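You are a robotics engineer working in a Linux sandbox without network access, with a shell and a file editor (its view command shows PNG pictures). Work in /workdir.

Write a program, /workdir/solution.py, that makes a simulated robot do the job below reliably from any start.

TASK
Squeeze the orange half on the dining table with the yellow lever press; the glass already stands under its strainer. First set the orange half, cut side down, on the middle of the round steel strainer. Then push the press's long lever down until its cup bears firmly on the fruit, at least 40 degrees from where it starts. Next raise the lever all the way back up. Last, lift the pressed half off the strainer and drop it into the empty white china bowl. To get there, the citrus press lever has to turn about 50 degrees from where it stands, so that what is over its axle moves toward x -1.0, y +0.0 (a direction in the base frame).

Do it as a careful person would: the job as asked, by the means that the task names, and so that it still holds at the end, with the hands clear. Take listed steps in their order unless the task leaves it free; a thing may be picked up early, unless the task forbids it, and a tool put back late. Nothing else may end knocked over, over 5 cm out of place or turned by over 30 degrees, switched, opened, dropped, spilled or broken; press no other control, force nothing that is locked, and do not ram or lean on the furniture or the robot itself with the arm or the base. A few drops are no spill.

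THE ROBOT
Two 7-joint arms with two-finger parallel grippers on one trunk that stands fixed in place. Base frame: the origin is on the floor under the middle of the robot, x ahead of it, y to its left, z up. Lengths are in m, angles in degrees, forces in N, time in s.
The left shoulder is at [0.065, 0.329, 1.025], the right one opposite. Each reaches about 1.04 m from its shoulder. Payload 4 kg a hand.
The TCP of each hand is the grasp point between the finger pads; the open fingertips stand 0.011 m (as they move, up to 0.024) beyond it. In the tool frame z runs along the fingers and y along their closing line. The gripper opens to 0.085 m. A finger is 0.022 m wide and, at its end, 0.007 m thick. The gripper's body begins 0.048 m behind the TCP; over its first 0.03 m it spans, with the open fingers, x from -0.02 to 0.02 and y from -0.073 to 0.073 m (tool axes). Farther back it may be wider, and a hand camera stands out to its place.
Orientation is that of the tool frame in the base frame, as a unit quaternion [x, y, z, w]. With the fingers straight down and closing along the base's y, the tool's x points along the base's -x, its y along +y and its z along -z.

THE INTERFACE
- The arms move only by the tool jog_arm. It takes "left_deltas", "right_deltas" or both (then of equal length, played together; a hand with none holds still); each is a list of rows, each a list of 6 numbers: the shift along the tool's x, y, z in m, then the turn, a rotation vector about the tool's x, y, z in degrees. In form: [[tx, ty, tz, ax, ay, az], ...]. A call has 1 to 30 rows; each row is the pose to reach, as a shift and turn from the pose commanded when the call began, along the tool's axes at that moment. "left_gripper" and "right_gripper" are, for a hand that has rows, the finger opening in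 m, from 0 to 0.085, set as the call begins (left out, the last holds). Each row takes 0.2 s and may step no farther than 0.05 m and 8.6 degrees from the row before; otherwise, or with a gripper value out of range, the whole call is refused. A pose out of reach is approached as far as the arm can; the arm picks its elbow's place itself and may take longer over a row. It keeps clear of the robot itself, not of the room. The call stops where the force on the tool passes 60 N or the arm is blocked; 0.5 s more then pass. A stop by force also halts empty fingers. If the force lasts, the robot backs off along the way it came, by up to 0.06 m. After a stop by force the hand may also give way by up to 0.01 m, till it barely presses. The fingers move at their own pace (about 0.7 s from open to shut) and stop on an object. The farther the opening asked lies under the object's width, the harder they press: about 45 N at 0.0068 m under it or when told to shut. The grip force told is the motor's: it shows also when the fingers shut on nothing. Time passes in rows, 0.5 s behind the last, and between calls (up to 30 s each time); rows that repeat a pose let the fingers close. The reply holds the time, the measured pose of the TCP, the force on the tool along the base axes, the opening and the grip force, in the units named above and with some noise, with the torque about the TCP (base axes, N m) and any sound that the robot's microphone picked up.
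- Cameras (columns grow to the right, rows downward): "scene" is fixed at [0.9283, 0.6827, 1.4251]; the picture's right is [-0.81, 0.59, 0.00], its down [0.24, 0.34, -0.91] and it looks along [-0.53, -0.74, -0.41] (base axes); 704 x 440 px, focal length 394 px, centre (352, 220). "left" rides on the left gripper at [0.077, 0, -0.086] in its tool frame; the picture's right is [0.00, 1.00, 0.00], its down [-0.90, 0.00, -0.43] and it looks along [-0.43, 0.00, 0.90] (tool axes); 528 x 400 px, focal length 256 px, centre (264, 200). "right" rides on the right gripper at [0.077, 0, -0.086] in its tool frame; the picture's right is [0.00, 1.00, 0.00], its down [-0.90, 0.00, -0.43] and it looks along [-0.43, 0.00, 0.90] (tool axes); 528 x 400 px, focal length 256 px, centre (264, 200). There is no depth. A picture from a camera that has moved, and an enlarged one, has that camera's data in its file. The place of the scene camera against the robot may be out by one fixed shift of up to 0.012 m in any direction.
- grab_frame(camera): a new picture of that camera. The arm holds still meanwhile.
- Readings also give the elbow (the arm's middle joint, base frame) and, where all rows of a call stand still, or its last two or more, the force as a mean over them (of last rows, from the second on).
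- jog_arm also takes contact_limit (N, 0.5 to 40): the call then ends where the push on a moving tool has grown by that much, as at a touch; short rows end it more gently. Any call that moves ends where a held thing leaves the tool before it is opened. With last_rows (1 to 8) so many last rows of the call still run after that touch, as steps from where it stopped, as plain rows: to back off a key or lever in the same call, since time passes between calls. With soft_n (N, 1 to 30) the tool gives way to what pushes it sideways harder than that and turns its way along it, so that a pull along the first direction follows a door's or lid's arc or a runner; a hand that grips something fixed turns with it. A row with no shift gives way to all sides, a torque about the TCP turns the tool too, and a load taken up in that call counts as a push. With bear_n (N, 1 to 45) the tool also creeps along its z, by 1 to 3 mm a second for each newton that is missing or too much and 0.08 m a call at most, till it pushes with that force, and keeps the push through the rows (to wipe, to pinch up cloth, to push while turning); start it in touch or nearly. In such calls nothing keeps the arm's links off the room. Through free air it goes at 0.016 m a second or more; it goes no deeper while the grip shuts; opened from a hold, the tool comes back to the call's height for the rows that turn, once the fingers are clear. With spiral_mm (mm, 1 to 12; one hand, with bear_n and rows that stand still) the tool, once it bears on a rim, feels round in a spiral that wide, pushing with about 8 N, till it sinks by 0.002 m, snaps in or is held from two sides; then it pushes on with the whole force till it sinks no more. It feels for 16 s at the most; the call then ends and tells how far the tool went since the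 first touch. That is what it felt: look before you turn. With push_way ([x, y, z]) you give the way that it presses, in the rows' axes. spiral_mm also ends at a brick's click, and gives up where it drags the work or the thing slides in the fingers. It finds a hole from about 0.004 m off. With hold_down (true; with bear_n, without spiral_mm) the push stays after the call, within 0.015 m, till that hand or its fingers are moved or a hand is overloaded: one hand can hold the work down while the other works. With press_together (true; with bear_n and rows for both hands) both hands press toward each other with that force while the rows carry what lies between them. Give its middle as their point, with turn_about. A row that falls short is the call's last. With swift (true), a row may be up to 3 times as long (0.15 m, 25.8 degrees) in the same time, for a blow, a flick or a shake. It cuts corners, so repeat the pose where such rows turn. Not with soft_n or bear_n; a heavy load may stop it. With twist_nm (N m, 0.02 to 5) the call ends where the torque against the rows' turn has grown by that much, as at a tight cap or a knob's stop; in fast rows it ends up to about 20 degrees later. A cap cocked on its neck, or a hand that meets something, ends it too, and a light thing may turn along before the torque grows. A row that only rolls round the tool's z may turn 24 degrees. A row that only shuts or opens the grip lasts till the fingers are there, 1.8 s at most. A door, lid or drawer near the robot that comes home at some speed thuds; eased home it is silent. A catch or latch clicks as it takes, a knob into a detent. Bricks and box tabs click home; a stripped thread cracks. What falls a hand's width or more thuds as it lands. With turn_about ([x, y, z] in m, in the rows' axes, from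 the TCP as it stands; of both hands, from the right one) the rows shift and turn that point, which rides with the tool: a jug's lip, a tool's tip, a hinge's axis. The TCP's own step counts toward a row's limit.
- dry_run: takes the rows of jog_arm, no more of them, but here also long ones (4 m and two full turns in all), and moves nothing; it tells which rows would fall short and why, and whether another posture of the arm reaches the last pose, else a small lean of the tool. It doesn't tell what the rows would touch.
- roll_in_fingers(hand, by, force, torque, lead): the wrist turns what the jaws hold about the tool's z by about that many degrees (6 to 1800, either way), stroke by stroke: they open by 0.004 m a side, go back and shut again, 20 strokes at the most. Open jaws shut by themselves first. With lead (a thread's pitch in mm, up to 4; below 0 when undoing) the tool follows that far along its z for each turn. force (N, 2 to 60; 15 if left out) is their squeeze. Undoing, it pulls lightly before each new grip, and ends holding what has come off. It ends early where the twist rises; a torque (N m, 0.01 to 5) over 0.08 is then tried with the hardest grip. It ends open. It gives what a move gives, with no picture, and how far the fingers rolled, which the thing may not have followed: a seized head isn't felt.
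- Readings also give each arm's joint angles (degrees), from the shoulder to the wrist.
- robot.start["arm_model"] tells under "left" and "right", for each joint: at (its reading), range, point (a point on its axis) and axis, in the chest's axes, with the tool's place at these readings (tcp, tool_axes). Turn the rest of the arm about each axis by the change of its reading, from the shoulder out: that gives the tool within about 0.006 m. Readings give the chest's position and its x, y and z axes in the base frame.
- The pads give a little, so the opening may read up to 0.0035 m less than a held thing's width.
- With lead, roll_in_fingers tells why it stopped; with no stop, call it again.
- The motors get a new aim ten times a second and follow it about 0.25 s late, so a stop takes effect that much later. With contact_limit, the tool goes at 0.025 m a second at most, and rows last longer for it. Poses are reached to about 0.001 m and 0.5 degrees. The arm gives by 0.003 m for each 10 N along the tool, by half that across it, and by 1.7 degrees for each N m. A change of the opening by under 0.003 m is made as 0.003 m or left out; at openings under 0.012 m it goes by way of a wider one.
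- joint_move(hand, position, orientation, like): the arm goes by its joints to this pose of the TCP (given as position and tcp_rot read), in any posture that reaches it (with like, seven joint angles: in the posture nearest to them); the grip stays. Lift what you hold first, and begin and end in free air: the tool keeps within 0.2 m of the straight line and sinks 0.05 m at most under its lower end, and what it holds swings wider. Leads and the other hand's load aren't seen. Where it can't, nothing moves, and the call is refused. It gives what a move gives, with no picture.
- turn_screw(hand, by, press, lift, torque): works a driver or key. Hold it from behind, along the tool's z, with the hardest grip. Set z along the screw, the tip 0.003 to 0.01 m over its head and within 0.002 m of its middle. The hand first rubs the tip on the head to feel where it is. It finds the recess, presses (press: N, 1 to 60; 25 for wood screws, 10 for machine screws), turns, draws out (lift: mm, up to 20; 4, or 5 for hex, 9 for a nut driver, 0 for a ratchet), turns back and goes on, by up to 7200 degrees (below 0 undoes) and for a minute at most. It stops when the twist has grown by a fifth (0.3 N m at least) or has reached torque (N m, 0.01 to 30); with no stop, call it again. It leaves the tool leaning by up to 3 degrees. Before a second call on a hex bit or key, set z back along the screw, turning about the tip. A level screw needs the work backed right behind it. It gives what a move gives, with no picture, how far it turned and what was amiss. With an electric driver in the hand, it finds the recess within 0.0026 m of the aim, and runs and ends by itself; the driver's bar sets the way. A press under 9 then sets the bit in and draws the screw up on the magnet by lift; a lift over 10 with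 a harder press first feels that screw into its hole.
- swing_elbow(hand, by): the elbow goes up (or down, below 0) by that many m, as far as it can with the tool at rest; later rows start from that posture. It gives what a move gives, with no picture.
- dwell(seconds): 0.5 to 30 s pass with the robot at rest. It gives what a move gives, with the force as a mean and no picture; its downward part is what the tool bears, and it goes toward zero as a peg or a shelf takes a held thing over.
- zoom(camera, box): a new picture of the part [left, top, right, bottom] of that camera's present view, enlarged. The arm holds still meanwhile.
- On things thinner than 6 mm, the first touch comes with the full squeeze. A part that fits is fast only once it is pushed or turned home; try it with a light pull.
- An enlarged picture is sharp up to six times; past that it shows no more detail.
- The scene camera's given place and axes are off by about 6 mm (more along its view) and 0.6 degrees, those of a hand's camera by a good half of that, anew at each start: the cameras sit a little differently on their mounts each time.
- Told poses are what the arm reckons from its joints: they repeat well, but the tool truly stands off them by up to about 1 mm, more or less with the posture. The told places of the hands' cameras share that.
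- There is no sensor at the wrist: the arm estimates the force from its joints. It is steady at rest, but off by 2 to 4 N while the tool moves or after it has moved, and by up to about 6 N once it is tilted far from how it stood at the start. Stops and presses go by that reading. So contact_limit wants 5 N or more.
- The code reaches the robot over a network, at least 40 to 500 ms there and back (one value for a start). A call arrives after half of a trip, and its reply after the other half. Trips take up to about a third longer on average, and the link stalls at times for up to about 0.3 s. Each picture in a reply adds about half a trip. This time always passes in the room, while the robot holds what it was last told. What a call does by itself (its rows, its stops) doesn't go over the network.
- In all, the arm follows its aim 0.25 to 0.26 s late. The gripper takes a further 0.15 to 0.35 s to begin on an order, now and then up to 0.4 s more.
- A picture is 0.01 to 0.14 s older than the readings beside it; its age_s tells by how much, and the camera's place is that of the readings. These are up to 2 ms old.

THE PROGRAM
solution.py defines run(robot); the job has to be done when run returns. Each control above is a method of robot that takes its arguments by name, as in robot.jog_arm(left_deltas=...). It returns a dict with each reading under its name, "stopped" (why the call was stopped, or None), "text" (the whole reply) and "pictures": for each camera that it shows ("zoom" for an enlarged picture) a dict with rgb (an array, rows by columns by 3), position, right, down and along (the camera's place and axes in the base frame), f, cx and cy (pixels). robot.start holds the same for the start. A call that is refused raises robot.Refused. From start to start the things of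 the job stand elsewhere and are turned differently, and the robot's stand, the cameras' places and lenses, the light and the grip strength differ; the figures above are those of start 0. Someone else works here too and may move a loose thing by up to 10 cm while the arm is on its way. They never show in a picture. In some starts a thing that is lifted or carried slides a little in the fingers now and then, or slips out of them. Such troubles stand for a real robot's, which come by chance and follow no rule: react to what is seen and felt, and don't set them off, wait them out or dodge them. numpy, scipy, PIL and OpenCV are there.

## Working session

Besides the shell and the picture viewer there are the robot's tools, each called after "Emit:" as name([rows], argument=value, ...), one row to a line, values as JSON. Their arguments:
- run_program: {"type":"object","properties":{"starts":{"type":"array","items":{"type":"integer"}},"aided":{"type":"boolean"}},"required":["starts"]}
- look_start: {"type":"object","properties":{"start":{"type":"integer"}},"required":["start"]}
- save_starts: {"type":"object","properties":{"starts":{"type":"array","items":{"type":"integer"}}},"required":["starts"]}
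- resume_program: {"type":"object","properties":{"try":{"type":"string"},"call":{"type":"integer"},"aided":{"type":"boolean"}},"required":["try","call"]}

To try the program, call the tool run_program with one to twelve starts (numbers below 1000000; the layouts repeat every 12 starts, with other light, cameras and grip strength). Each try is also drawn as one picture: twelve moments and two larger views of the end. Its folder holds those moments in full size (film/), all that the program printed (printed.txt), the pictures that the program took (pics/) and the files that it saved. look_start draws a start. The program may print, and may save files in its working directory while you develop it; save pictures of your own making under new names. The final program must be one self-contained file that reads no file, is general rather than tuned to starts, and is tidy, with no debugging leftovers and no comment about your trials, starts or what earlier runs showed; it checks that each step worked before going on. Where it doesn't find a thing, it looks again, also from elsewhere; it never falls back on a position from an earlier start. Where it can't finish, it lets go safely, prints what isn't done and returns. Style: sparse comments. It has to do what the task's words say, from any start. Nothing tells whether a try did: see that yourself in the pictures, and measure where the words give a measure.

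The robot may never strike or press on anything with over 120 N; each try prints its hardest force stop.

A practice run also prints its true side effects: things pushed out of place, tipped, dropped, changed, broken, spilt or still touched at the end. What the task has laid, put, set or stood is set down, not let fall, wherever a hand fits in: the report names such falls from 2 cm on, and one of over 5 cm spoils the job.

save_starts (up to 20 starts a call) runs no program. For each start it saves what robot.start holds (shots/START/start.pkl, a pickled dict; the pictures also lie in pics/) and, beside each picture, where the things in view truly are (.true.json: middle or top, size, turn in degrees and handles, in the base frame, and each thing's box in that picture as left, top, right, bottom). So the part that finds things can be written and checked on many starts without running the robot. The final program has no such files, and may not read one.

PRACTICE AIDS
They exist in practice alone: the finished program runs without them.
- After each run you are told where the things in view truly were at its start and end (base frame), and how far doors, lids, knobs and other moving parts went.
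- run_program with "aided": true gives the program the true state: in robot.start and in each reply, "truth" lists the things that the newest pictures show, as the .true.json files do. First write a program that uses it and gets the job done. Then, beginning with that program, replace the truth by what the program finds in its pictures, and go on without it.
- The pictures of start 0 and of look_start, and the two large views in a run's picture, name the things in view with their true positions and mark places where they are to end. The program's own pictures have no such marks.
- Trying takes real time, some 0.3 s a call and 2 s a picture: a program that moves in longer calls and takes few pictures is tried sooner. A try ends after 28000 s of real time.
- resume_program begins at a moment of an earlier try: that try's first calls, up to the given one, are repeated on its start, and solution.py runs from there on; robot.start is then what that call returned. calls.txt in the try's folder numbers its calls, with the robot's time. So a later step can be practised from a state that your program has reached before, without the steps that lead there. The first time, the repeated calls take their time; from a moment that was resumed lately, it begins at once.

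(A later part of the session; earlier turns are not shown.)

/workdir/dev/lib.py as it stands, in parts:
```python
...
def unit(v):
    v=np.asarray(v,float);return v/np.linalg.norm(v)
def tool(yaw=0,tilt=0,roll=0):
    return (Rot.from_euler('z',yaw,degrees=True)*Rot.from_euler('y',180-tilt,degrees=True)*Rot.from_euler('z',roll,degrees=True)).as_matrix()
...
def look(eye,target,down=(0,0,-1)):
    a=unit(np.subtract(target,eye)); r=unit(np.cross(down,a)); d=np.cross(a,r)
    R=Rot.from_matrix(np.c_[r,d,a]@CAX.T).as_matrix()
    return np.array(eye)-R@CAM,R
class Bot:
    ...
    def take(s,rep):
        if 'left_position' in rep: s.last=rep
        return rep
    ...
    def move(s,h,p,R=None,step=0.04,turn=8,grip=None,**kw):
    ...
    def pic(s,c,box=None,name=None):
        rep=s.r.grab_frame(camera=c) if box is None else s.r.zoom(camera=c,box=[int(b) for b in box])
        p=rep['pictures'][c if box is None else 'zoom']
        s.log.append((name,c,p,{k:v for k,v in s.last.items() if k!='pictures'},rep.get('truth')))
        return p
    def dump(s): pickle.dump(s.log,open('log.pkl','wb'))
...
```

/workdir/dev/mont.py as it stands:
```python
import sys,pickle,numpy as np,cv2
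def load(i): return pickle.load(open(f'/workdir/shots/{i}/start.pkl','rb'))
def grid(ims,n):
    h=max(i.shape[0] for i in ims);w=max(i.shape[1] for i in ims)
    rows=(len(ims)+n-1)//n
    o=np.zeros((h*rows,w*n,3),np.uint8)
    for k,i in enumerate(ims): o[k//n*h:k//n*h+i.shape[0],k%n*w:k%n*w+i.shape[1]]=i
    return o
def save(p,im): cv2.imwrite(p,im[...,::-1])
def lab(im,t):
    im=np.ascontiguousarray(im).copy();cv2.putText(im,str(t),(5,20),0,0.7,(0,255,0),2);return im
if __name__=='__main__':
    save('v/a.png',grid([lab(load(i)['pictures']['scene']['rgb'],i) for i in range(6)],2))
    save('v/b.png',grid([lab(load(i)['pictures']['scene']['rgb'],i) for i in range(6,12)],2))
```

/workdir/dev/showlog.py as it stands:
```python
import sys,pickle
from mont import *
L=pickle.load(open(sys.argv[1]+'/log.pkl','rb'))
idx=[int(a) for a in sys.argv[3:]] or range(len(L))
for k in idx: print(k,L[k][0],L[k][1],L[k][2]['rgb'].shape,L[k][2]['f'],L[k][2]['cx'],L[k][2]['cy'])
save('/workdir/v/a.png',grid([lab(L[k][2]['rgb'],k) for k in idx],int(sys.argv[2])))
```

```bash
cd /workdir; grep -v -E '^(right_|chest|left_elbow|left_tcp)' runs/003_start0/printed.txt | cut -c1-200 | head -90; python3 dev/showlog.py runs/003_start0 3 0 1 2 3 4 5 6 7 8 9 10 >/dev/null
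```

```text
right t 2.5 -> [ 0.66  -0.385  1.114] err [-128.2   22.1    5.6] 44.9 F [-0.9, -0.6, 1.6] w 0.0851 0.1 q [133.5, -76.7, 35.4, 77.9, 69.1, 117.4, 175.6] None
left t 5.2 -> [0.437 0.046 0.892] err [0.1 0.1 0.3] 0.5 F [2.2, 0.9, -0.5] w 0.0851 0.0 q [98.4, 35.7, 59.1, 125.4, -4.6, 8.6, 132.5] None
pre {'centre': [0.49, 0.046, 0.806], 'size': [0.072, 0.072, 0.032], 'tilt': 0, 'foot_top_z': [0.79, 0.822]} 0.5
left t 6.5 -> [0.467 0.046 0.852] err [-0.8 -0.5 -0.1] 0.4 F [1.2, 0.6, -0.9] w 0.0851 0.1 q [86.7, 39.9, 48.9, 124.2, -4.8, 1.3, 132.6] None
left t 7.6 -> [0.487 0.046 0.817] err [ 0.8 -0.2 -1. ] 0.5 F [1.4, -1.7, 0.4] w 0.0851 0.2 q [79.6, 44.8, 43.0, 122.7, -4.0, -4.2, 131.8] None
at {'centre': [0.49, 0.046, 0.806], 'size': [0.072, 0.072, 0.032], 'tilt': 0, 'foot_top_z': [0.79, 0.822]} 0.5
left t 10.1 -> [0.487 0.046 0.8  ] err [-0.  -0.3  5.5] 0.2 F [-0.9, -0.2, -1.6] w 0.0851 0.1 q [79.3, 46.4, 42.3, 122.6, -4.3, -5.1, 130.6] stopped in row 6 (left hand): the force on the tool changed
left t 10.9 -> [0.487 0.046 0.812] err [-0.9  0.4 -0.1] 0.3 F [1.1, -1.2, -1.8] w 0.0851 0.1 q [80.4, 45.9, 43.5, 122.7, -4.2, -4.2, 130.7] None
t: 13.3
left_position: [0.4868, 0.046, 0.8123]
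left_force: [0.6, -1.4, -2.1]
left_mean force: [0.63, -0.93, -1.6]
left_torque: [-0.01, -0.02, 0.11]
left_gripper_width: 0.066
left_grasp_force: 25.2
left_joint angles: [80.5, 45.9, 43.6, 122.5, -4.2, -4.0, 130.7]
left joints allow a turn about the tool's z of: [140.0, -360.0]
closed {'centre': [0.492, 0.046, 0.806], 'size': [0.072, 0.072, 0.032], 'tilt': 0, 'foot_top_z': [0.79, 0.822]} 0.5
left t 14.7 -> [0.487 0.046 0.852] err [ 0.2  0.7 -0.2] 0.2 F [1.3, 0.0, -2.3] w 0.0656 25.1 q [82.5, 40.2, 46.9, 121.7, -1.8, 1.9, 131.7] None
lifted {'centre': [0.492, 0.047, 0.846], 'size': [0.072, 0.072, 0.032], 'tilt': 1, 'foot_top_z': [0.829, 0.862]} 0.5
left t 17.0 -> [0.53  0.046 0.997] err [-0.4 -0.3 -0.2] 0.1 F [-0.1, -0.2, -1.7] w 0.0656 24.5 q [84.0, 25.7, 54.2, 106.7, 4.3, 26.5, 138.1] None
left t 19.3 -> [ 0.557 -0.17   0.997] err [-0.6  0.  -1.2] 0.4 F [1.5, -1.4, -0.9] w 0.0656 25.0 q [79.6, 47.7, 46.1, 66.2, -3.9, 50.3, 129.6] None
front {'centre': [0.561, -0.17, 0.991], 'size': [0.072, 0.072, 0.032], 'tilt': 1, 'foot_top_z': [0.974, 1.007]} 0.5
left t 21.7 -> [ 0.677 -0.17   0.997] err [-3.9 -3.  -0.3] 1.6 F [-7.2, -0.4, -3.8] w 0.0656 24.6 q [63.3, 56.7, 41.3, 44.2, -7.3, 56.5, 136.0] None
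over {'centre': [0.678, -0.173, 0.991], 'size': [0.072, 0.072, 0.032], 'tilt': 2, 'foot_top_z': [0.974, 1.008]} 0.4
over {'centre': [0.678, -0.173, 0.991], 'size': [0.072, 0.072, 0.032], 'tilt': 2, 'foot_top_z': [0.974, 1.008]} 0.4
left t 23.6 -> [ 0.677 -0.17   0.976] err [-3.1 -3.3 17.5] 1.5 F [0.8, 0.0, -2.6] w 0.0656 25.1 q [63.1, 56.8, 41.0, 44.2, -7.2, 56.3, 135.9] stopped in row 3 (left hand): the force on the tool change
down {'centre': [0.679, -0.173, 0.988], 'size': [0.072, 0.072, 0.032], 'tilt': 2, 'foot_top_z': [0.971, 1.005]} 0.4
left t 26.4 -> [ 0.665 -0.17   0.997] err [-0.   0.4  0.2] 0.1 F [1.6, -0.4, 0.9] w 0.0807 0.1 q [63.2, 55.9, 40.5, 44.3, -7.3, 58.2, 136.1] None
left t 28.0 -> [ 0.557 -0.17   1.042] err [-0.3  0.3  0. ] 0.1 F [0.4, -0.5, -1.0] w 0.0807 0.3 q [78.1, 45.4, 45.3, 60.4, -2.6, 57.2, 130.7] None
placed {'centre': [0.679, -0.174, 0.976], 'size': [0.072, 0.072, 0.032], 'tilt': 0, 'foot_top_z': [0.96, 0.992]} 0.4
left t 30.0 -> [ 0.45 -0.17  1.2 ] err [ 0.9  0.  -0.8] 0.3 F [-0.7, -0.5, -1.1] w 0.0807 0.1 q [76.7, 39.8, 42.7, 32.2, -4.7, 94.4, 132.6] None
left t 31.5 -> [ 0.5  -0.17  1.36] err [ -38.7    0.3 -124. ] 0.2 F [1.9, -1.4, 0.2] w 0.0807 0.0 q [64.7, 47.8, 39.3, 2.5, -9.3, 112.7, 132.9] None
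left t 32.9 -> [ 0.592 -0.17   1.326] err [-128.8    0.7  -90. ] 0.6 F [-0.5, -0.5, -0.6] w 0.0596 0.1 q [64.2, 48.2, 39.2, 1.5, -9.5, 113.0, 133.0] None
lever pre {'centre': [0.679, -0.174, 0.976], 'size': [0.072, 0.072, 0.032], 'tilt': 0, 'foot_top_z': [0.96, 0.992]} 0.4
left t 34.4 -> [ 0.633 -0.17   1.257] err [-165.6    1.1  -20.4] 0.3 F [0.7, 0.1, -0.1] w 0.0596 0.1 q [64.3, 47.8, 39.2, 2.8, -9.2, 111.9, 133.2] None
t: 36.9
left_position: [0.4675, -0.1689, 1.2363]
left_force: [0.9, 0.0, -0.2]
left_mean force: [0.98, 0.12, -0.19]
left_torque: [-0.12, 0.11, -0.22]
left_gripper_width: 0.0
left_grasp_force: 36.0
left_joint angles: [64.3, 47.8, 39.2, 2.8, -9.2, 111.9, 133.2]
left joints allow a turn about the tool's z of: [40.0, -310.0]
left t 38.2 -> [ 0.616 -0.17   1.246] err [-140.4    1.7  -10. ] 4.4 F [2.2, 0.0, 0.1] w 0.0 36.6 q [63.3, 48.2, 39.0, 1.8, -9.4, 111.6, 133.4] None
lever 5 {'centre': [0.679, -0.174, 0.976], 'size': [0.072, 0.072, 0.032], 'tilt': 0, 'foot_top_z': [0.96, 0.992]} 0.4
   torque [-0.18, 0.32, -0.12]
left t 41.4 -> [ 0.598 -0.17   1.232] err [-78.    2.6   0.4] 5.6 F [0.9, 1.0, 0.0] w 0.0 36.2 q [61.2, 49.7, 52.5, 1.7, -21.0, 107.1, 135.5] None
lever 10 {'centre': [0.679, -0.174, 0.976], 'size': [0.072, 0.072, 0.032], 'tilt': 0, 'foot_top_z': [0.96, 0.992]} 0.4
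   torque [-0.4, 0.16, -0.07]
left t 44.9 -> [ 0.581 -0.17   1.217] err [ 0.4 -0.2  0.9] 0.3 F [0.2, -0.7, -1.2] w 0.0 36.0 q [72.0, 46.6, 58.2, 28.8, -12.4, 80.8, 139.2] None
lever 15 {'centre': [0.679, -0.174, 0.976], 'size': [0.072, 0.072, 0.032], 'tilt': 0, 'foot_top_z': [0.96, 0.992]} 0.4
   torque [-0.15, 0.02, 0.04]
left t 46.8 -> [ 0.566 -0.17   1.2  ] err [0.5 0.6 0.7] 0.4 F [1.9, -2.0, -0.2] w 0.0 36.0 q [83.3, 44.0, 62.5, 47.0, -6.7, 66.7, 136.3] None
lever 20 {'centre': [0.679, -0.174, 0.976], 'size': [0.072, 0.072, 0.032], 'tilt': 0, 'foot_top_z': [0.96, 0.992]} 0.4
   torque [-0.04, 0.19, 0.09]
left t 48.7 -> [ 0.552 -0.17   1.182] err [-0.3 -0.4 -0.9] 0.3 F [1.8, -0.4, 0.3] w 0.0 36.4 q [91.8, 44.7, 67.0, 58.5, -2.1, 56.9, 131.1] None
lever 25 {'centre': [0.679, -0.174, 0.976], 'size': [0.072, 0.072, 0.032], 'tilt': 0, 'foot_top_z': [0.96, 0.992]} 0.4
   torque [-0.15, 0.25, 0.09]
left t 51.4 -> [ 0.54  -0.17   1.163] err [-0.3  0.4  0.5] 0.1 F [1.7, -1.2, -0.3] w 0.0 36.3 q [95.1, 41.9, 59.1, 67.9, 16.0, 48.9, 116.6] None
lever 30 {'centre': [0.679, -0.174, 0.976], 'size': [0.072, 0.072, 0.032], 'tilt': 0, 'foot_top_z': [0.96, 0.992]} 0.4
   torque [-0.09, 0.1, 0.08]
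left t 53.9 -> [ 0.529 -0.17   1.143] err [ 0.3 -0.3  0.2] 0.2 F [1.1, -2.0, -1.4] w 0.0 36.0 q [96.8, 41.2, 53.0, 75.5, 33.5, 44.5, 99.4] None
lever 35 {'centre': [0.679, -0.174, 0.976], 'size': [0.072, 0.072, 0.032], 'tilt': 0, 'foot_top_z': [0.96, 0.992]} 0.4
   torque [-0.17, 0.08, 0.18]
left t 56.2 -> [ 0.521 -0.17   1.122] err [0.1 0.1 0.3] 0.3 F [1.3, -1.2, -0.3] w 0.0 36.6 q [97.3, 41.5, 47.6, 81.4, 49.2, 43.7, 83.1] None
lever 40 {'centre': [0.679, -0.174, 0.976], 'size': [0.072, 0.072, 0.032], 'tilt': 0, 'foot_top_z': [0.96, 0.992]} 0.4
   torque [-0.23, 0.09, 0.08]
left t 58.1 -> [ 0.516 -0.17   1.109] err [ 0.1  0.3 -0.7] 0.2 F [0.6, -0.3, 0.1] w 0.0 36.4 q [96.2, 41.9, 42.3, 84.8, 60.9, 45.6, 70.9] None
lever 43 {'centre': [0.679, -0.174, 0.976], 'size': [0.072, 0.072, 0.032], 'tilt': 0, 'foot_top_z': [0.96, 0.992]} 0.4
   torque [-0.21, 0.05, -0.08]
left t 60.1 -> [ 0.513 -0.17   1.096] err [0.3 0.1 0.7] 0.3 F [1.4, -1.7, -0.7] w 0.0 36.2 q [94.8, 42.7, 37.8, 86.9, 68.9, 48.4, 62.4] None
lever 46 {'centre': [0.679, -0.174, 0.976], 'size': [0.072, 0.072, 0.032], 'tilt': 0, 'foot_top_z': [0.96, 0.992]} 0.4
   torque [-0.11, 0.05, 0.2]
left t 61.4 -> [ 0.511 -0.17   1.087] err [-0.8 -0.7 -1.4] 0.3 F [1.3, -0.4, -2.1] w 0.0 36.3 q [95.0, 44.7, 37.0, 87.9, 72.0, 49.9, 57.8] None
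lever 48 {'centre': [0.679, -0.174, 0.976], 'size': [0.072, 0.072, 0.032], 'tilt': 0, 'foot_top_z': [0.96, 0.992]} 0.4
   torque [-0.16, -0.2, 0.06]
left t 63.1 -> [ 0.509 -0.17   1.078] err [-0.   0.2  0.8] 0.6 F [2.2, -1.1, -0.8] w 0.0 36.1 q [92.2, 44.5, 31.1, 89.8, 79.4, 53.6, 51.8] None
lever 50 {'centre': [0.679, -0.174, 0.976], 'size': [0.072, 0.072, 0.032], 'tilt': 0, 'foot_top_z': [0.96, 0.992]} 0.4
   torque [-0.28, 0.08, 0.11]
left t 64.5 -> [ 0.508 -0.17   1.069] err [-0.   0.4  0.6] 0.7 F [2.1, -1.4, 0.5] w 0.0 36.2 q [93.1, 47.1, 32.0, 90.1, 80.6, 55.1, 47.5] None
lever 52 {'centre': [0.679, -0.174, 0.976], 'size': [0.072, 0.072, 0.032], 'tilt': 0, 'foot_top_z': [0.96, 0.992]} 0.4
   torque [-0.24, 0.23, 0.1]
left t 65.9 -> [ 0.506 -0.17   1.06 ] err [ 0.5 -1.  -0.6] 0.7 F [0.4, -0.8, -0.8] w 0.0 36.2 q [93.5, 48.6, 32.4, 91.0, 82.2, 55.0, 44.9] None
lever 54 {'centre': [0.679, -0.174, 0.976], 'size': [0.072, 0.072, 0.032], 'tilt': 0, 'foot_top_z': [0.96, 0.992]} 0.4
   torque [-0.25, 0.01, 0.09]
left t 67.4 -> [ 0.506 -0.17   1.051] err [ 0.2  0.5 -0.4] 0.3 F [-0.6, -1.5, -0.2] w 0.0 36.1 q [93.5, 50.9, 31.9, 92.1, 85.4, 57.4, 39.8] None
lever 56 {'centre': [0.679, -0.174, 0.976], 'size': [0.072, 0.072, 0.032], 'tilt': 0, 'foot_top_z': [0.96, 0.992]} 0.4
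   torque [-0.22, 0.1, 0.07]
```

View /workdir/v/a.png

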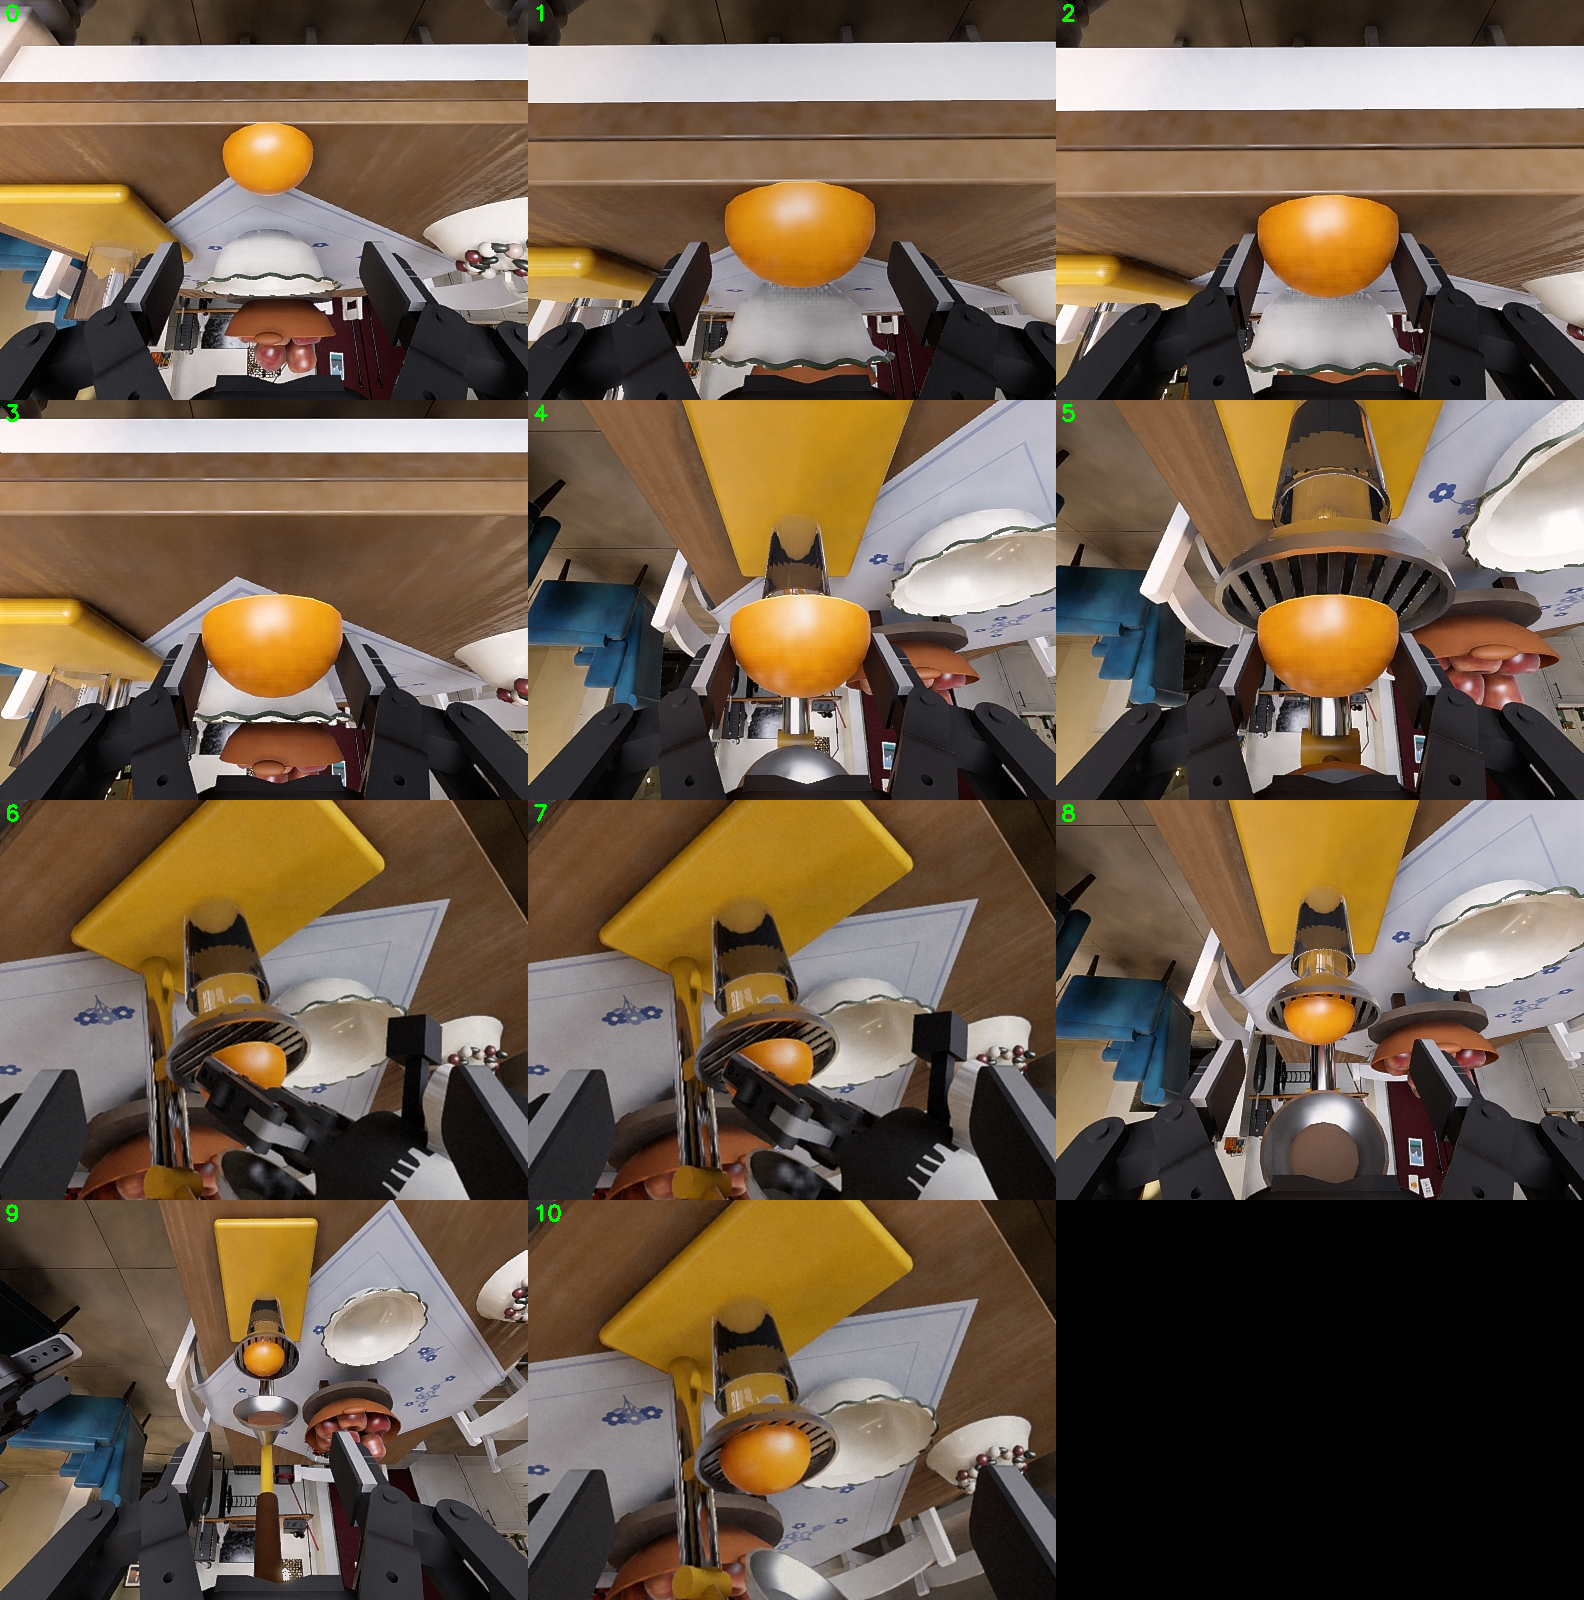

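View /workdir/runs/003_start0/film.png

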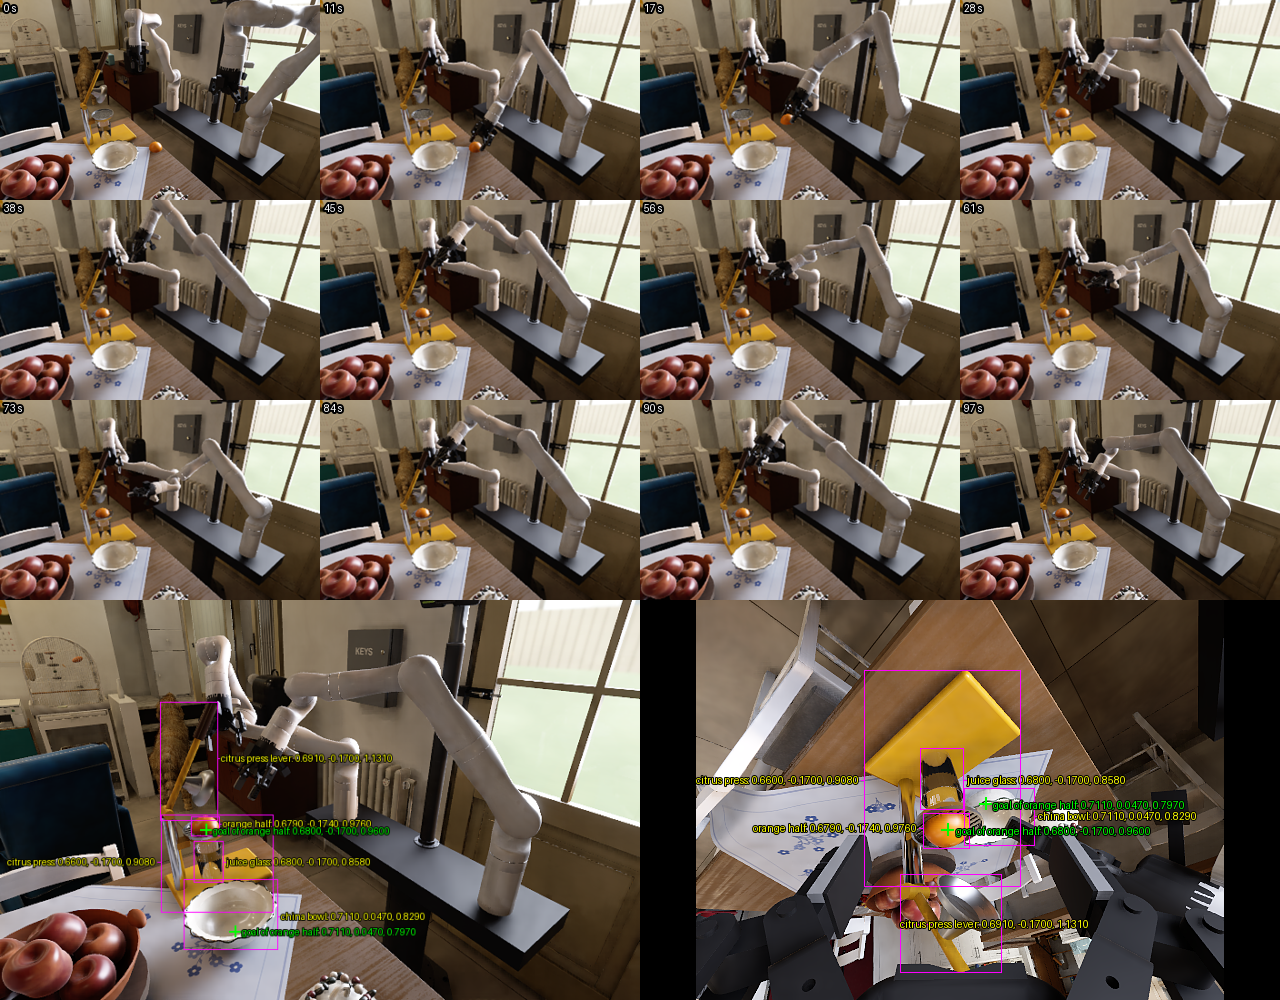

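```bash
cd /workdir; cat > dev/kin.py <<'E'
import numpy as np,pickle
from scipy.spatial.transform import Rotation as Rot
from scipy.optimize import least_squares
from lib import *
from mont import load
np.set_printoptions(precision=3,suppress=True,linewidth=160)
def fk(m,q):
    R=np.eye(3);t=np.array([0,0,1.0249]);pts=[];ax=[]
    for a,p,at,qq in zip(m['axis'],m['point'],m['at'],q):
        p=np.array(p);pts.append(R@p+t);ax.append(R@unit(a))
        r=Rot.from_rotvec(unit(a)*np.radians(qq-at)).as_matrix()
        t=t+R@(p-r@p);R=R@r
    return R@np.array(m['tcp'])+t,R@np.array(m['tool_axes']).T,np.array(pts),np.array(ax)
def track(m,q,p,R,it=30):
    lo,hi=np.array(m['range']).T;q=np.array(q,float)
    for _ in range(it):
        p0,R0,pts,ax=fk(m,q)
        e=np.r_[p-p0,0.3*Rot.from_matrix(R@R0.T).as_rotvec()]
        J=np.c_[np.cross(ax,p0-pts),0.3*ax].T
        Jp=J.T@np.linalg.inv(J@J.T+1e-4*np.eye(6))
        g=-((q-(lo+hi)/2)/((hi-lo)/2))**7*0.03
        q=np.clip(q+np.degrees(Jp@e+(np.eye(7)-Jp@J)@g),lo,hi)
    return q,np.linalg.norm(e)
def follow(m,q,poses):
    for name,p,R in poses:
        p0,R0,_,_=fk(m,q);rv=Rot.from_matrix(R0.T@R).as_rotvec()
        for s in np.linspace(0,1,15)[1:]:
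            q,e=track(m,q,p0+s*(p-p0),R0@Rot.from_rotvec(rv*s).as_matrix(),5)
        print(name,q.round(),round(e,3),fk(m,q)[2][3])
    return q
def lev(P,a,phi,side,flip=1,r=0.25):
    e=np.radians(60-a);u=np.array([-np.cos(e),0,np.sin(e)]);n=np.array([np.sin(e),0,np.cos(e)])
    z=-u*np.cos(np.radians(phi))+side*np.array([0,1,0])*np.sin(np.radians(phi))
    y=n*side*flip
    return P+r*u,np.c_[np.cross(y,z),y,z]
if __name__=='__main__':
  for st,h,side in((0,'right',1),(1,'right',1),(0,'left',-1),(1,'left',-1),(11,'left',-1)):
    m=load(st)['arm_model'][h]
    for phi in (60,):
      for y in(-0.17,):
        print('----',st,h,phi,y,m['at'])
        P=np.array([0.765,y,1.033])
        p,R=lev(P,0,phi,side)
        follow(m,m['at'],[('pre',p-0.1*R[:,2],R)]+[(a,*lev(P,a,phi,side)) for a in(0,20,40,57,0)])
E
python3 dev/kin.py
```

```text
---- 0 right 60 -0.17 [104.26, -27.69, 70.08, 92.84, 26.11, 96.5, 146.64]
pre [126. -46.  96.  57.  -9.  79.  96.] 0.0 [ 0.244 -0.565  1.322]
0 [133. -47.  97.  65.  -6.  65.  95.] 0.0 [ 0.275 -0.546  1.316]
20 [114. -53.  82. 100.  -3.  35. 114.] 0.0 [ 0.205 -0.628  1.285]
40 [110. -68.  80. 123.  13.  10. 127.] 0.0 [ 0.2   -0.692  1.187]
57 [111. -85.  91. 132.  38.  -4. 136.] 0.0 [ 0.218 -0.718  1.069]
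0 [133. -52.  88.  65.   5.  64.  88.] 0.0 [ 0.29  -0.563  1.289]
---- 1 right 60 -0.17 [-70.33, 25.23, -101.7, 89.8, 24.76, 95.15, 149.84]
pre [-50.  46. -80.  54. -10.  79.  97.] 0.0 [ 0.243 -0.564  1.323]
0 [-43.  46. -78.  62.  -8.  65.  96.] 0.0 [ 0.273 -0.542  1.319]
20 [-62.  51. -94.  96.  -7.  35. 117.] 0.0 [ 0.2   -0.622  1.294]
40 [-67.  68. -98. 120.  10.  10. 131.] 0.0 [ 0.199 -0.691  1.191]
57 [-66.  85. -89. 129.  36.  -4. 138.] 0.0 [ 0.218 -0.718  1.068]
0 [-43.  52. -89.  62.   4.  64.  89.] 0.0 [ 0.289 -0.562  1.291]
---- 0 left 60 -0.17 [99.72, -22.5, 72.94, 92.9, 21.53, 93.74, 153.43]
pre [164. -38. 111.  61.  -6.  49.  80.] 0.0 [0.306 0.387 1.362]
0 [175. -46. 110.  55.  10.  44.  71.] 0.03 [0.361 0.342 1.319]
20 [167. -40. 107.  90.  21.   8.  73.] 0.0 [0.322 0.377 1.351]
40 [174. -38. 123. 113.  18. -29.  91.] 0.0 [0.316 0.341 1.359]
57 [175. -60. 118. 121.  16. -54. 130.] 0.007 [0.421 0.347 1.241]
0 [175. -42. 124.  55.  -8.  44.  81.] 0.068 [0.337 0.339 1.342]
---- 1 left 60 -0.17 [-109.5, -21.69, -76.64, 89.8, -21.15, 95.0, -148.02]
pre [-140.  -33. -127.   58.  -89.   84. -175.] 0.399 [0.23  0.169 1.375]
0 [-139.  -39. -135.   53.  -87.   73. -175.] 0.408 [0.252 0.141 1.349]
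20 [-138.  -25. -158.   88.  -94.   45. -175.] 0.155 [0.179 0.198 1.407]
40 [-122.  -30. -143.  110. -134.   57. -152.] 0.0 [0.158 0.138 1.386]
57 [-116.  -47. -137.  119. -154.   82. -129.] 0.0 [0.183 0.043 1.307]
0 [-139.  -39. -137.   53.  -86.   71. -175.] 0.402 [0.25  0.144 1.351]
---- 11 left 60 -0.17 [-68.91, 27.63, -103.79, 89.85, 26.96, 96.41, 146.76]
pre [-12.  39. -69.  58.  -1.  49.  76.] 0.0 [0.315 0.394 1.354]
0 [  2.  45. -62.  52.   4.  44.  74.] 0.0 [0.355 0.327 1.325]
20 [ -8.  39. -67.  87.   8.   8.  83.] 0.0 [0.317 0.374 1.355]
40 [ -1.  39. -56. 110.  14. -29.  93.] 0.0 [0.32  0.344 1.356]
57 [  8.  49. -43. 119.  20. -58. 110.] 0.0 [0.374 0.291 1.302]
0 [  1.  47. -67.  52.  10.  45.  70.] 0.0 [0.363 0.332 1.317]
```

```bash
cd /workdir; cat > dev/e2.py <<'E'
def tip(w): return 0.011+np.sqrt(0.0571**2-(0.0376-(0.085-w)/2)**2)-0.043
def things(rep): return {t['name']:t for t in rep.get('truth',[])}
def run(robot):
    b=Bot(robot)
    try: job(b,robot)
    finally: b.dump()
def lev(P,a,phi=75,r=0.25):
    e=np.radians(60-a);u=np.array([-np.cos(e),0,np.sin(e)]);n=np.array([np.sin(e),0,np.cos(e)])
    z=-u*np.cos(np.radians(phi))+np.array([0,1,0])*np.sin(np.radians(phi))
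    return P+r*u,np.c_[np.cross(n,z),n,z]
def job(b,robot):
    T=things(robot.start)
    O=np.array(T['orange half']['centre']);O[2]=0.79
    S=np.array(T['citrus press strainer']['top']);P=np.array(T['citrus press lever']['pivot']);B=np.array(T['china bowl']['centre'])
    def show(c,name,box=None):
        b.pic(c,box,name)
        t={x['name']:x for x in b.log[-1][4] or []}
        print(name,{k:t.get('orange half',{}).get(k) for k in('centre','size','tilt','foot_top_z')},t.get('citrus press lever',{}).get('now'))
        return t
    def grip(h,w,n=3):
        rep=b.take(robot.jog_arm(**{h+'_deltas':[[0]*6]*n,h+'_gripper':w}));print('grip',h,w,rep[h+'_gripper_width'],rep[h+'_grasp_force'],rep[h+'_force'],rep[h+'_position'])
    R=tool(0,44);Z=R[:,2]
    off=-R@np.array([0.009,0,tip(0.066)])+[0,0,0.0035]
    b.move('left',O+off+[-0.05,0,0.08],R)
    t=show('left','pre')
    O[:2]=t['orange half']['centre'][:2]
    b.move('left',O+off+[-0.02,0,0.04],R)
    b.move('left',O+off+[0,0,0.005],R)
    b.move('left',O+off+[0,0,-0.012],R,contact_limit=6,step=0.003)
    b.move('left',O+off,R)
    grip('left',0.06)
    show('left','closed')
    b.move('left',O+off+[0,0,0.04],R,step=0.02)
    b.move('left',[0.53,O[1],S[2]+off[2]+0.05],R,step=0.03)
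    b.move('left',S+off+[-0.12,0,0.05],R,step=0.03)
    show('left','front')
    b.move('left',S+off+[-0.04,0,0.045],R,step=0.02)
    b.move('left',S+off+[0,0,0.005],R,step=0.01)
    show('left','over')
    b.move('left',S+off+[0,0,-0.006],R,contact_limit=5,step=0.002)
    show('left','down')
    grip('left',0.078)
    b.move('left',S+off-0.06*Z,R,step=0.015)
    b.move('left',S+off+[-0.12,0,0.06],R,step=0.03)
    show('left','placed')
    p,Rl=look([0.52,S[1]+0.24,1.06],S+[-0.03,0,0.04],down=(0,0,1))
    b.move('left',[0.5,S[1]+0.15,1.1],R)
    b.move('left',p,Rl)
    p,Rr=lev(P,0.5)
    b.move('right',p-0.1*Rr[:,2],Rr)
    show('right','lever pre')
    b.move('right',p,Rr)
    grip('right',0.0,5)
    show('right','lever held')
    for a in [5,10,20,30,40,43,46,48,50,51,52,53,54,55,56,57,58,59,60,61,62]:
        rep=b.move('right',*lev(P,a),step=0.008)
        t=show('left','lever %d'%a,[132,100,396,300])
        print('   torque',rep['right_torque'],'push',np.array(rep['right_force'])@lev(P,a)[1])
        if rep['stopped'] or np.linalg.norm(rep['right_force'])>40: break
    print(robot.dwell(seconds=2)['text'])
    show('left','pressed',[132,100,396,300])
    for a in [45,40,30,20,10,5,2,0,-1]:
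        rep=b.move('right',*lev(P,a),step=0.008)
    show('left','raised',[132,100,396,300])
    grip('right',0.085,5)
    b.move('right',p-0.12*Rr[:,2],Rr)
    b.move('left',[0.5,S[1]+0.15,1.1],R)
    b.move('left',S+off+[-0.12,0,0.06],R,step=0.03,grip=0.08)
    t=show('left','again')
    O=np.array(t['orange half']['centre']);O[2]=0.96
    b.move('left',O+off-0.06*Z,R,step=0.02)
    b.move('left',O+off,R,step=0.01)
    grip('left',0.06)
    show('left','closed')
    b.move('left',O+off-0.06*Z,R,step=0.01)
    b.move('left',S+off+[-0.12,0,0.06],R,step=0.03)
    show('left','out')
    b.move('left',[0.55,B[1],1.0],R,step=0.03)
    R2=tool(0,10)
    b.move('left',[B[0],B[1],0.95],R2,step=0.03)
    show('left','over bowl')
    b.move('left',[B[0],B[1],0.87],R2,step=0.03)
    b.move('left',[B[0],B[1],0.81],R2,step=0.004,contact_limit=5)
    show('left','in bowl')
    grip('left',0.085)
    b.move('left',[B[0]-0.03,B[1],1.0],R2,step=0.03)
    show('left','end')
E
cat dev/lib.py dev/e2.py > solution.py
```

```text
(no output)
```

Emit:
run_program(starts=[0], aided=true)

```text
start 0: the program ran to its end; ended at 128 s after 101 calls; force stops 0; side effects: none; picture: runs/004_start0/film.png
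truly, at the start (base frame, m): orange half middle [0.49, 0.046, 0.806], turned -8.0 degrees; citrus press strainer top [0.68, -0.17, 0.96], turned -90.0 degrees; citrus press lever middle [0.691, -0.17, 1.131], turned to 0.5 degrees (shut 0.0, open 60.0); china bowl middle [0.711, 0.047, 0.829], turned -169.0 degrees; china lid middle [0.65, 0.36, 0.84], turned -180.0 degrees; juice glass middle [0.68, -0.17, 0.858], turned 180.0 degrees
truly, at the end (base frame, m): orange half middle [0.707, 0.046, 0.809], turned -8.0 degrees; citrus press strainer top [0.686, -0.17, 0.96], turned -90.0 degrees; citrus press lever middle [0.697, -0.17, 1.132], turned to 0.1 degrees (shut 0.0, open 60.0); china bowl middle [0.711, 0.047, 0.829], turned -169.0 degrees; juice glass middle [0.685, -0.17, 0.858], turned 180.0 degrees; citrus press middle [0.666, -0.17, 0.908], turned -90.0 degrees; peach middle [0.962, 0.068, 0.918], turned 85.0 degrees; peach middle [0.987, 0.138, 0.917], turned 72.0 degrees; peach middle [1.013, 0.055, 0.968], turned -85.0 degrees; peach middle [1.013, 0.009, 0.915], turned -40.0 degrees; peach middle [1.038, 0.13, 0.976], turned 62.0 degrees; china lid middle [0.65, 0.36, 0.84], turned -180.0 degrees; peach middle [1.036, 0.078, 0.901], turned -49.0 degrees; terracotta bowl middle [1.035, 0.08, 0.902], turned -168.0 degrees; wooden riser middle [1.035, 0.08, 0.824], turned -180.0 degrees; peach middle [1.058, 0.148, 0.91], turned -156.0 degrees
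truly, parts that move: citrus press lever turns from 0 (shut) to 60 (open) degrees: 0.5 at the start, -0 to 60 on the way, 0.1 at the end
2.9, 54.1, 57.8, 94.7] None
left t 101.9 -> [ 0.554 -0.17   1.042] err [0.5 0.3 0.9] 0.2 F [2.6, 1.7, -1.4] w 0.0788 0.0 q [51.5, 41.2, -18.7, 65.1, 58.5, 65.0, 94.8] None
again {'centre': [0.686, -0.169, 0.975], 'size': [0.072, 0.072, 0.032], 'tilt': 0, 'foot_top_z': [0.959, 0.991]} 0.0
left t 103.9 -> [ 0.638 -0.169  1.026] err [-0.4  0.  -1.5] 0.5 F [0.1, 0.7, -1.2] w 0.0783 0.1 q [46.1, 48.7, -18.8, 53.7, 57.2, 62.7, 103.8] None
left t 105.9 -> [ 0.68  -0.169  0.982] err [0.  0.  1.5] 0.2 F [-0.4, 2.3, -0.2] w 0.0788 0.0 q [44.4, 54.5, -17.7, 49.2, 58.0, 59.5, 105.4] None
grip left 0.06 0.0651 24.4 [-0.3, 1.5, 1.1] [0.6798, -0.1687, 0.9846]
closed {'centre': [0.687, -0.169, 0.975], 'size': [0.072, 0.072, 0.032], 'tilt': 0, 'foot_top_z': [0.959, 0.991]} 0.0
left t 110.5 -> [ 0.638 -0.169  1.026] err [ 0.2  0.3 -0.9] 0.3 F [0.7, -1.2, -2.2] w 0.0651 24.3 q [46.7, 48.8, -18.0, 53.5, 57.2, 62.8, 103.7] None
left t 112.5 -> [ 0.554 -0.17   1.042] err [ 0.3 -0.2 -1. ] 0.4 F [2.7, -0.1, -2.4] w 0.0651 24.3 q [51.7, 41.0, -17.9, 65.4, 57.6, 64.2, 95.0] None
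out {'centre': [0.562, -0.17, 1.032], 'size': [0.072, 0.072, 0.032], 'tilt': 0, 'foot_top_z': [1.016, 1.049]} 0.0
left t 115.2 -> [0.55  0.047 1.   ] err [-0.4 -0.6  1.5] 0.3 F [0.2, -1.4, -3.7] w 0.0651 23.8 q [35.8, 21.4, -13.4, 107.2, 67.1, 39.0, 83.0] None
left t 117.6 -> [0.711 0.047 0.95 ] err [-0.1  0.9 -0.7] 0.2 F [1.1, -0.7, -0.9] w 0.0651 23.9 q [15.8, 59.2, -37.2, 35.3, 37.1, 83.3, 143.5] None
over bowl {'centre': [0.711, 0.048, 0.937], 'size': [0.072, 0.072, 0.032], 'tilt': 34, 'foot_top_z': [0.901, 0.973]} 0.0
left t 119.1 -> [0.711 0.047 0.87 ] err [ 0.4 -0.1  0.2] 0.2 F [-1.2, -0.1, -0.6] w 0.0651 23.8 q [14.0, 61.9, -35.8, 45.0, 38.1, 72.3, 139.6] None
left t 123.1 -> [0.711 0.047 0.81 ] err [ 0.1 -0.6  8. ] 0.3 F [-0.5, -0.2, 1.2] w 0.0649 24.7 q [13.9, 64.6, -34.3, 49.1, 39.4, 66.0, 137.3] stopped in row 16 (left hand): the force on the tool changed by as much as was asked; the commanded pose now lies on the row's line, as far along as the tool got
in bowl {'centre': [0.707, 0.046, 0.809], 'size': [0.072, 0.072, 0.032], 'tilt': 0, 'foot_top_z': [0.793, 0.826]} 0.1
grip left 0.085 0.0851 0.0 [-1.7, -0.9, -0.7] [0.7103, 0.0473, 0.8176]
left t 127.2 -> [0.681 0.047 1.   ] err [ 0.8 -0.6 -0.2] 0.3 F [1.4, -0.2, -1.9] w 0.0851 0.1 q [16.2, 53.3, -36.5, 38.1, 34.6, 86.2, 142.1] None
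end {'centre': [0.707, 0.046, 0.809], 'size': [0.072, 0.072, 0.032], 'tilt': 0, 'foot_top_z': [0.793, 0.825]} 0.1
```

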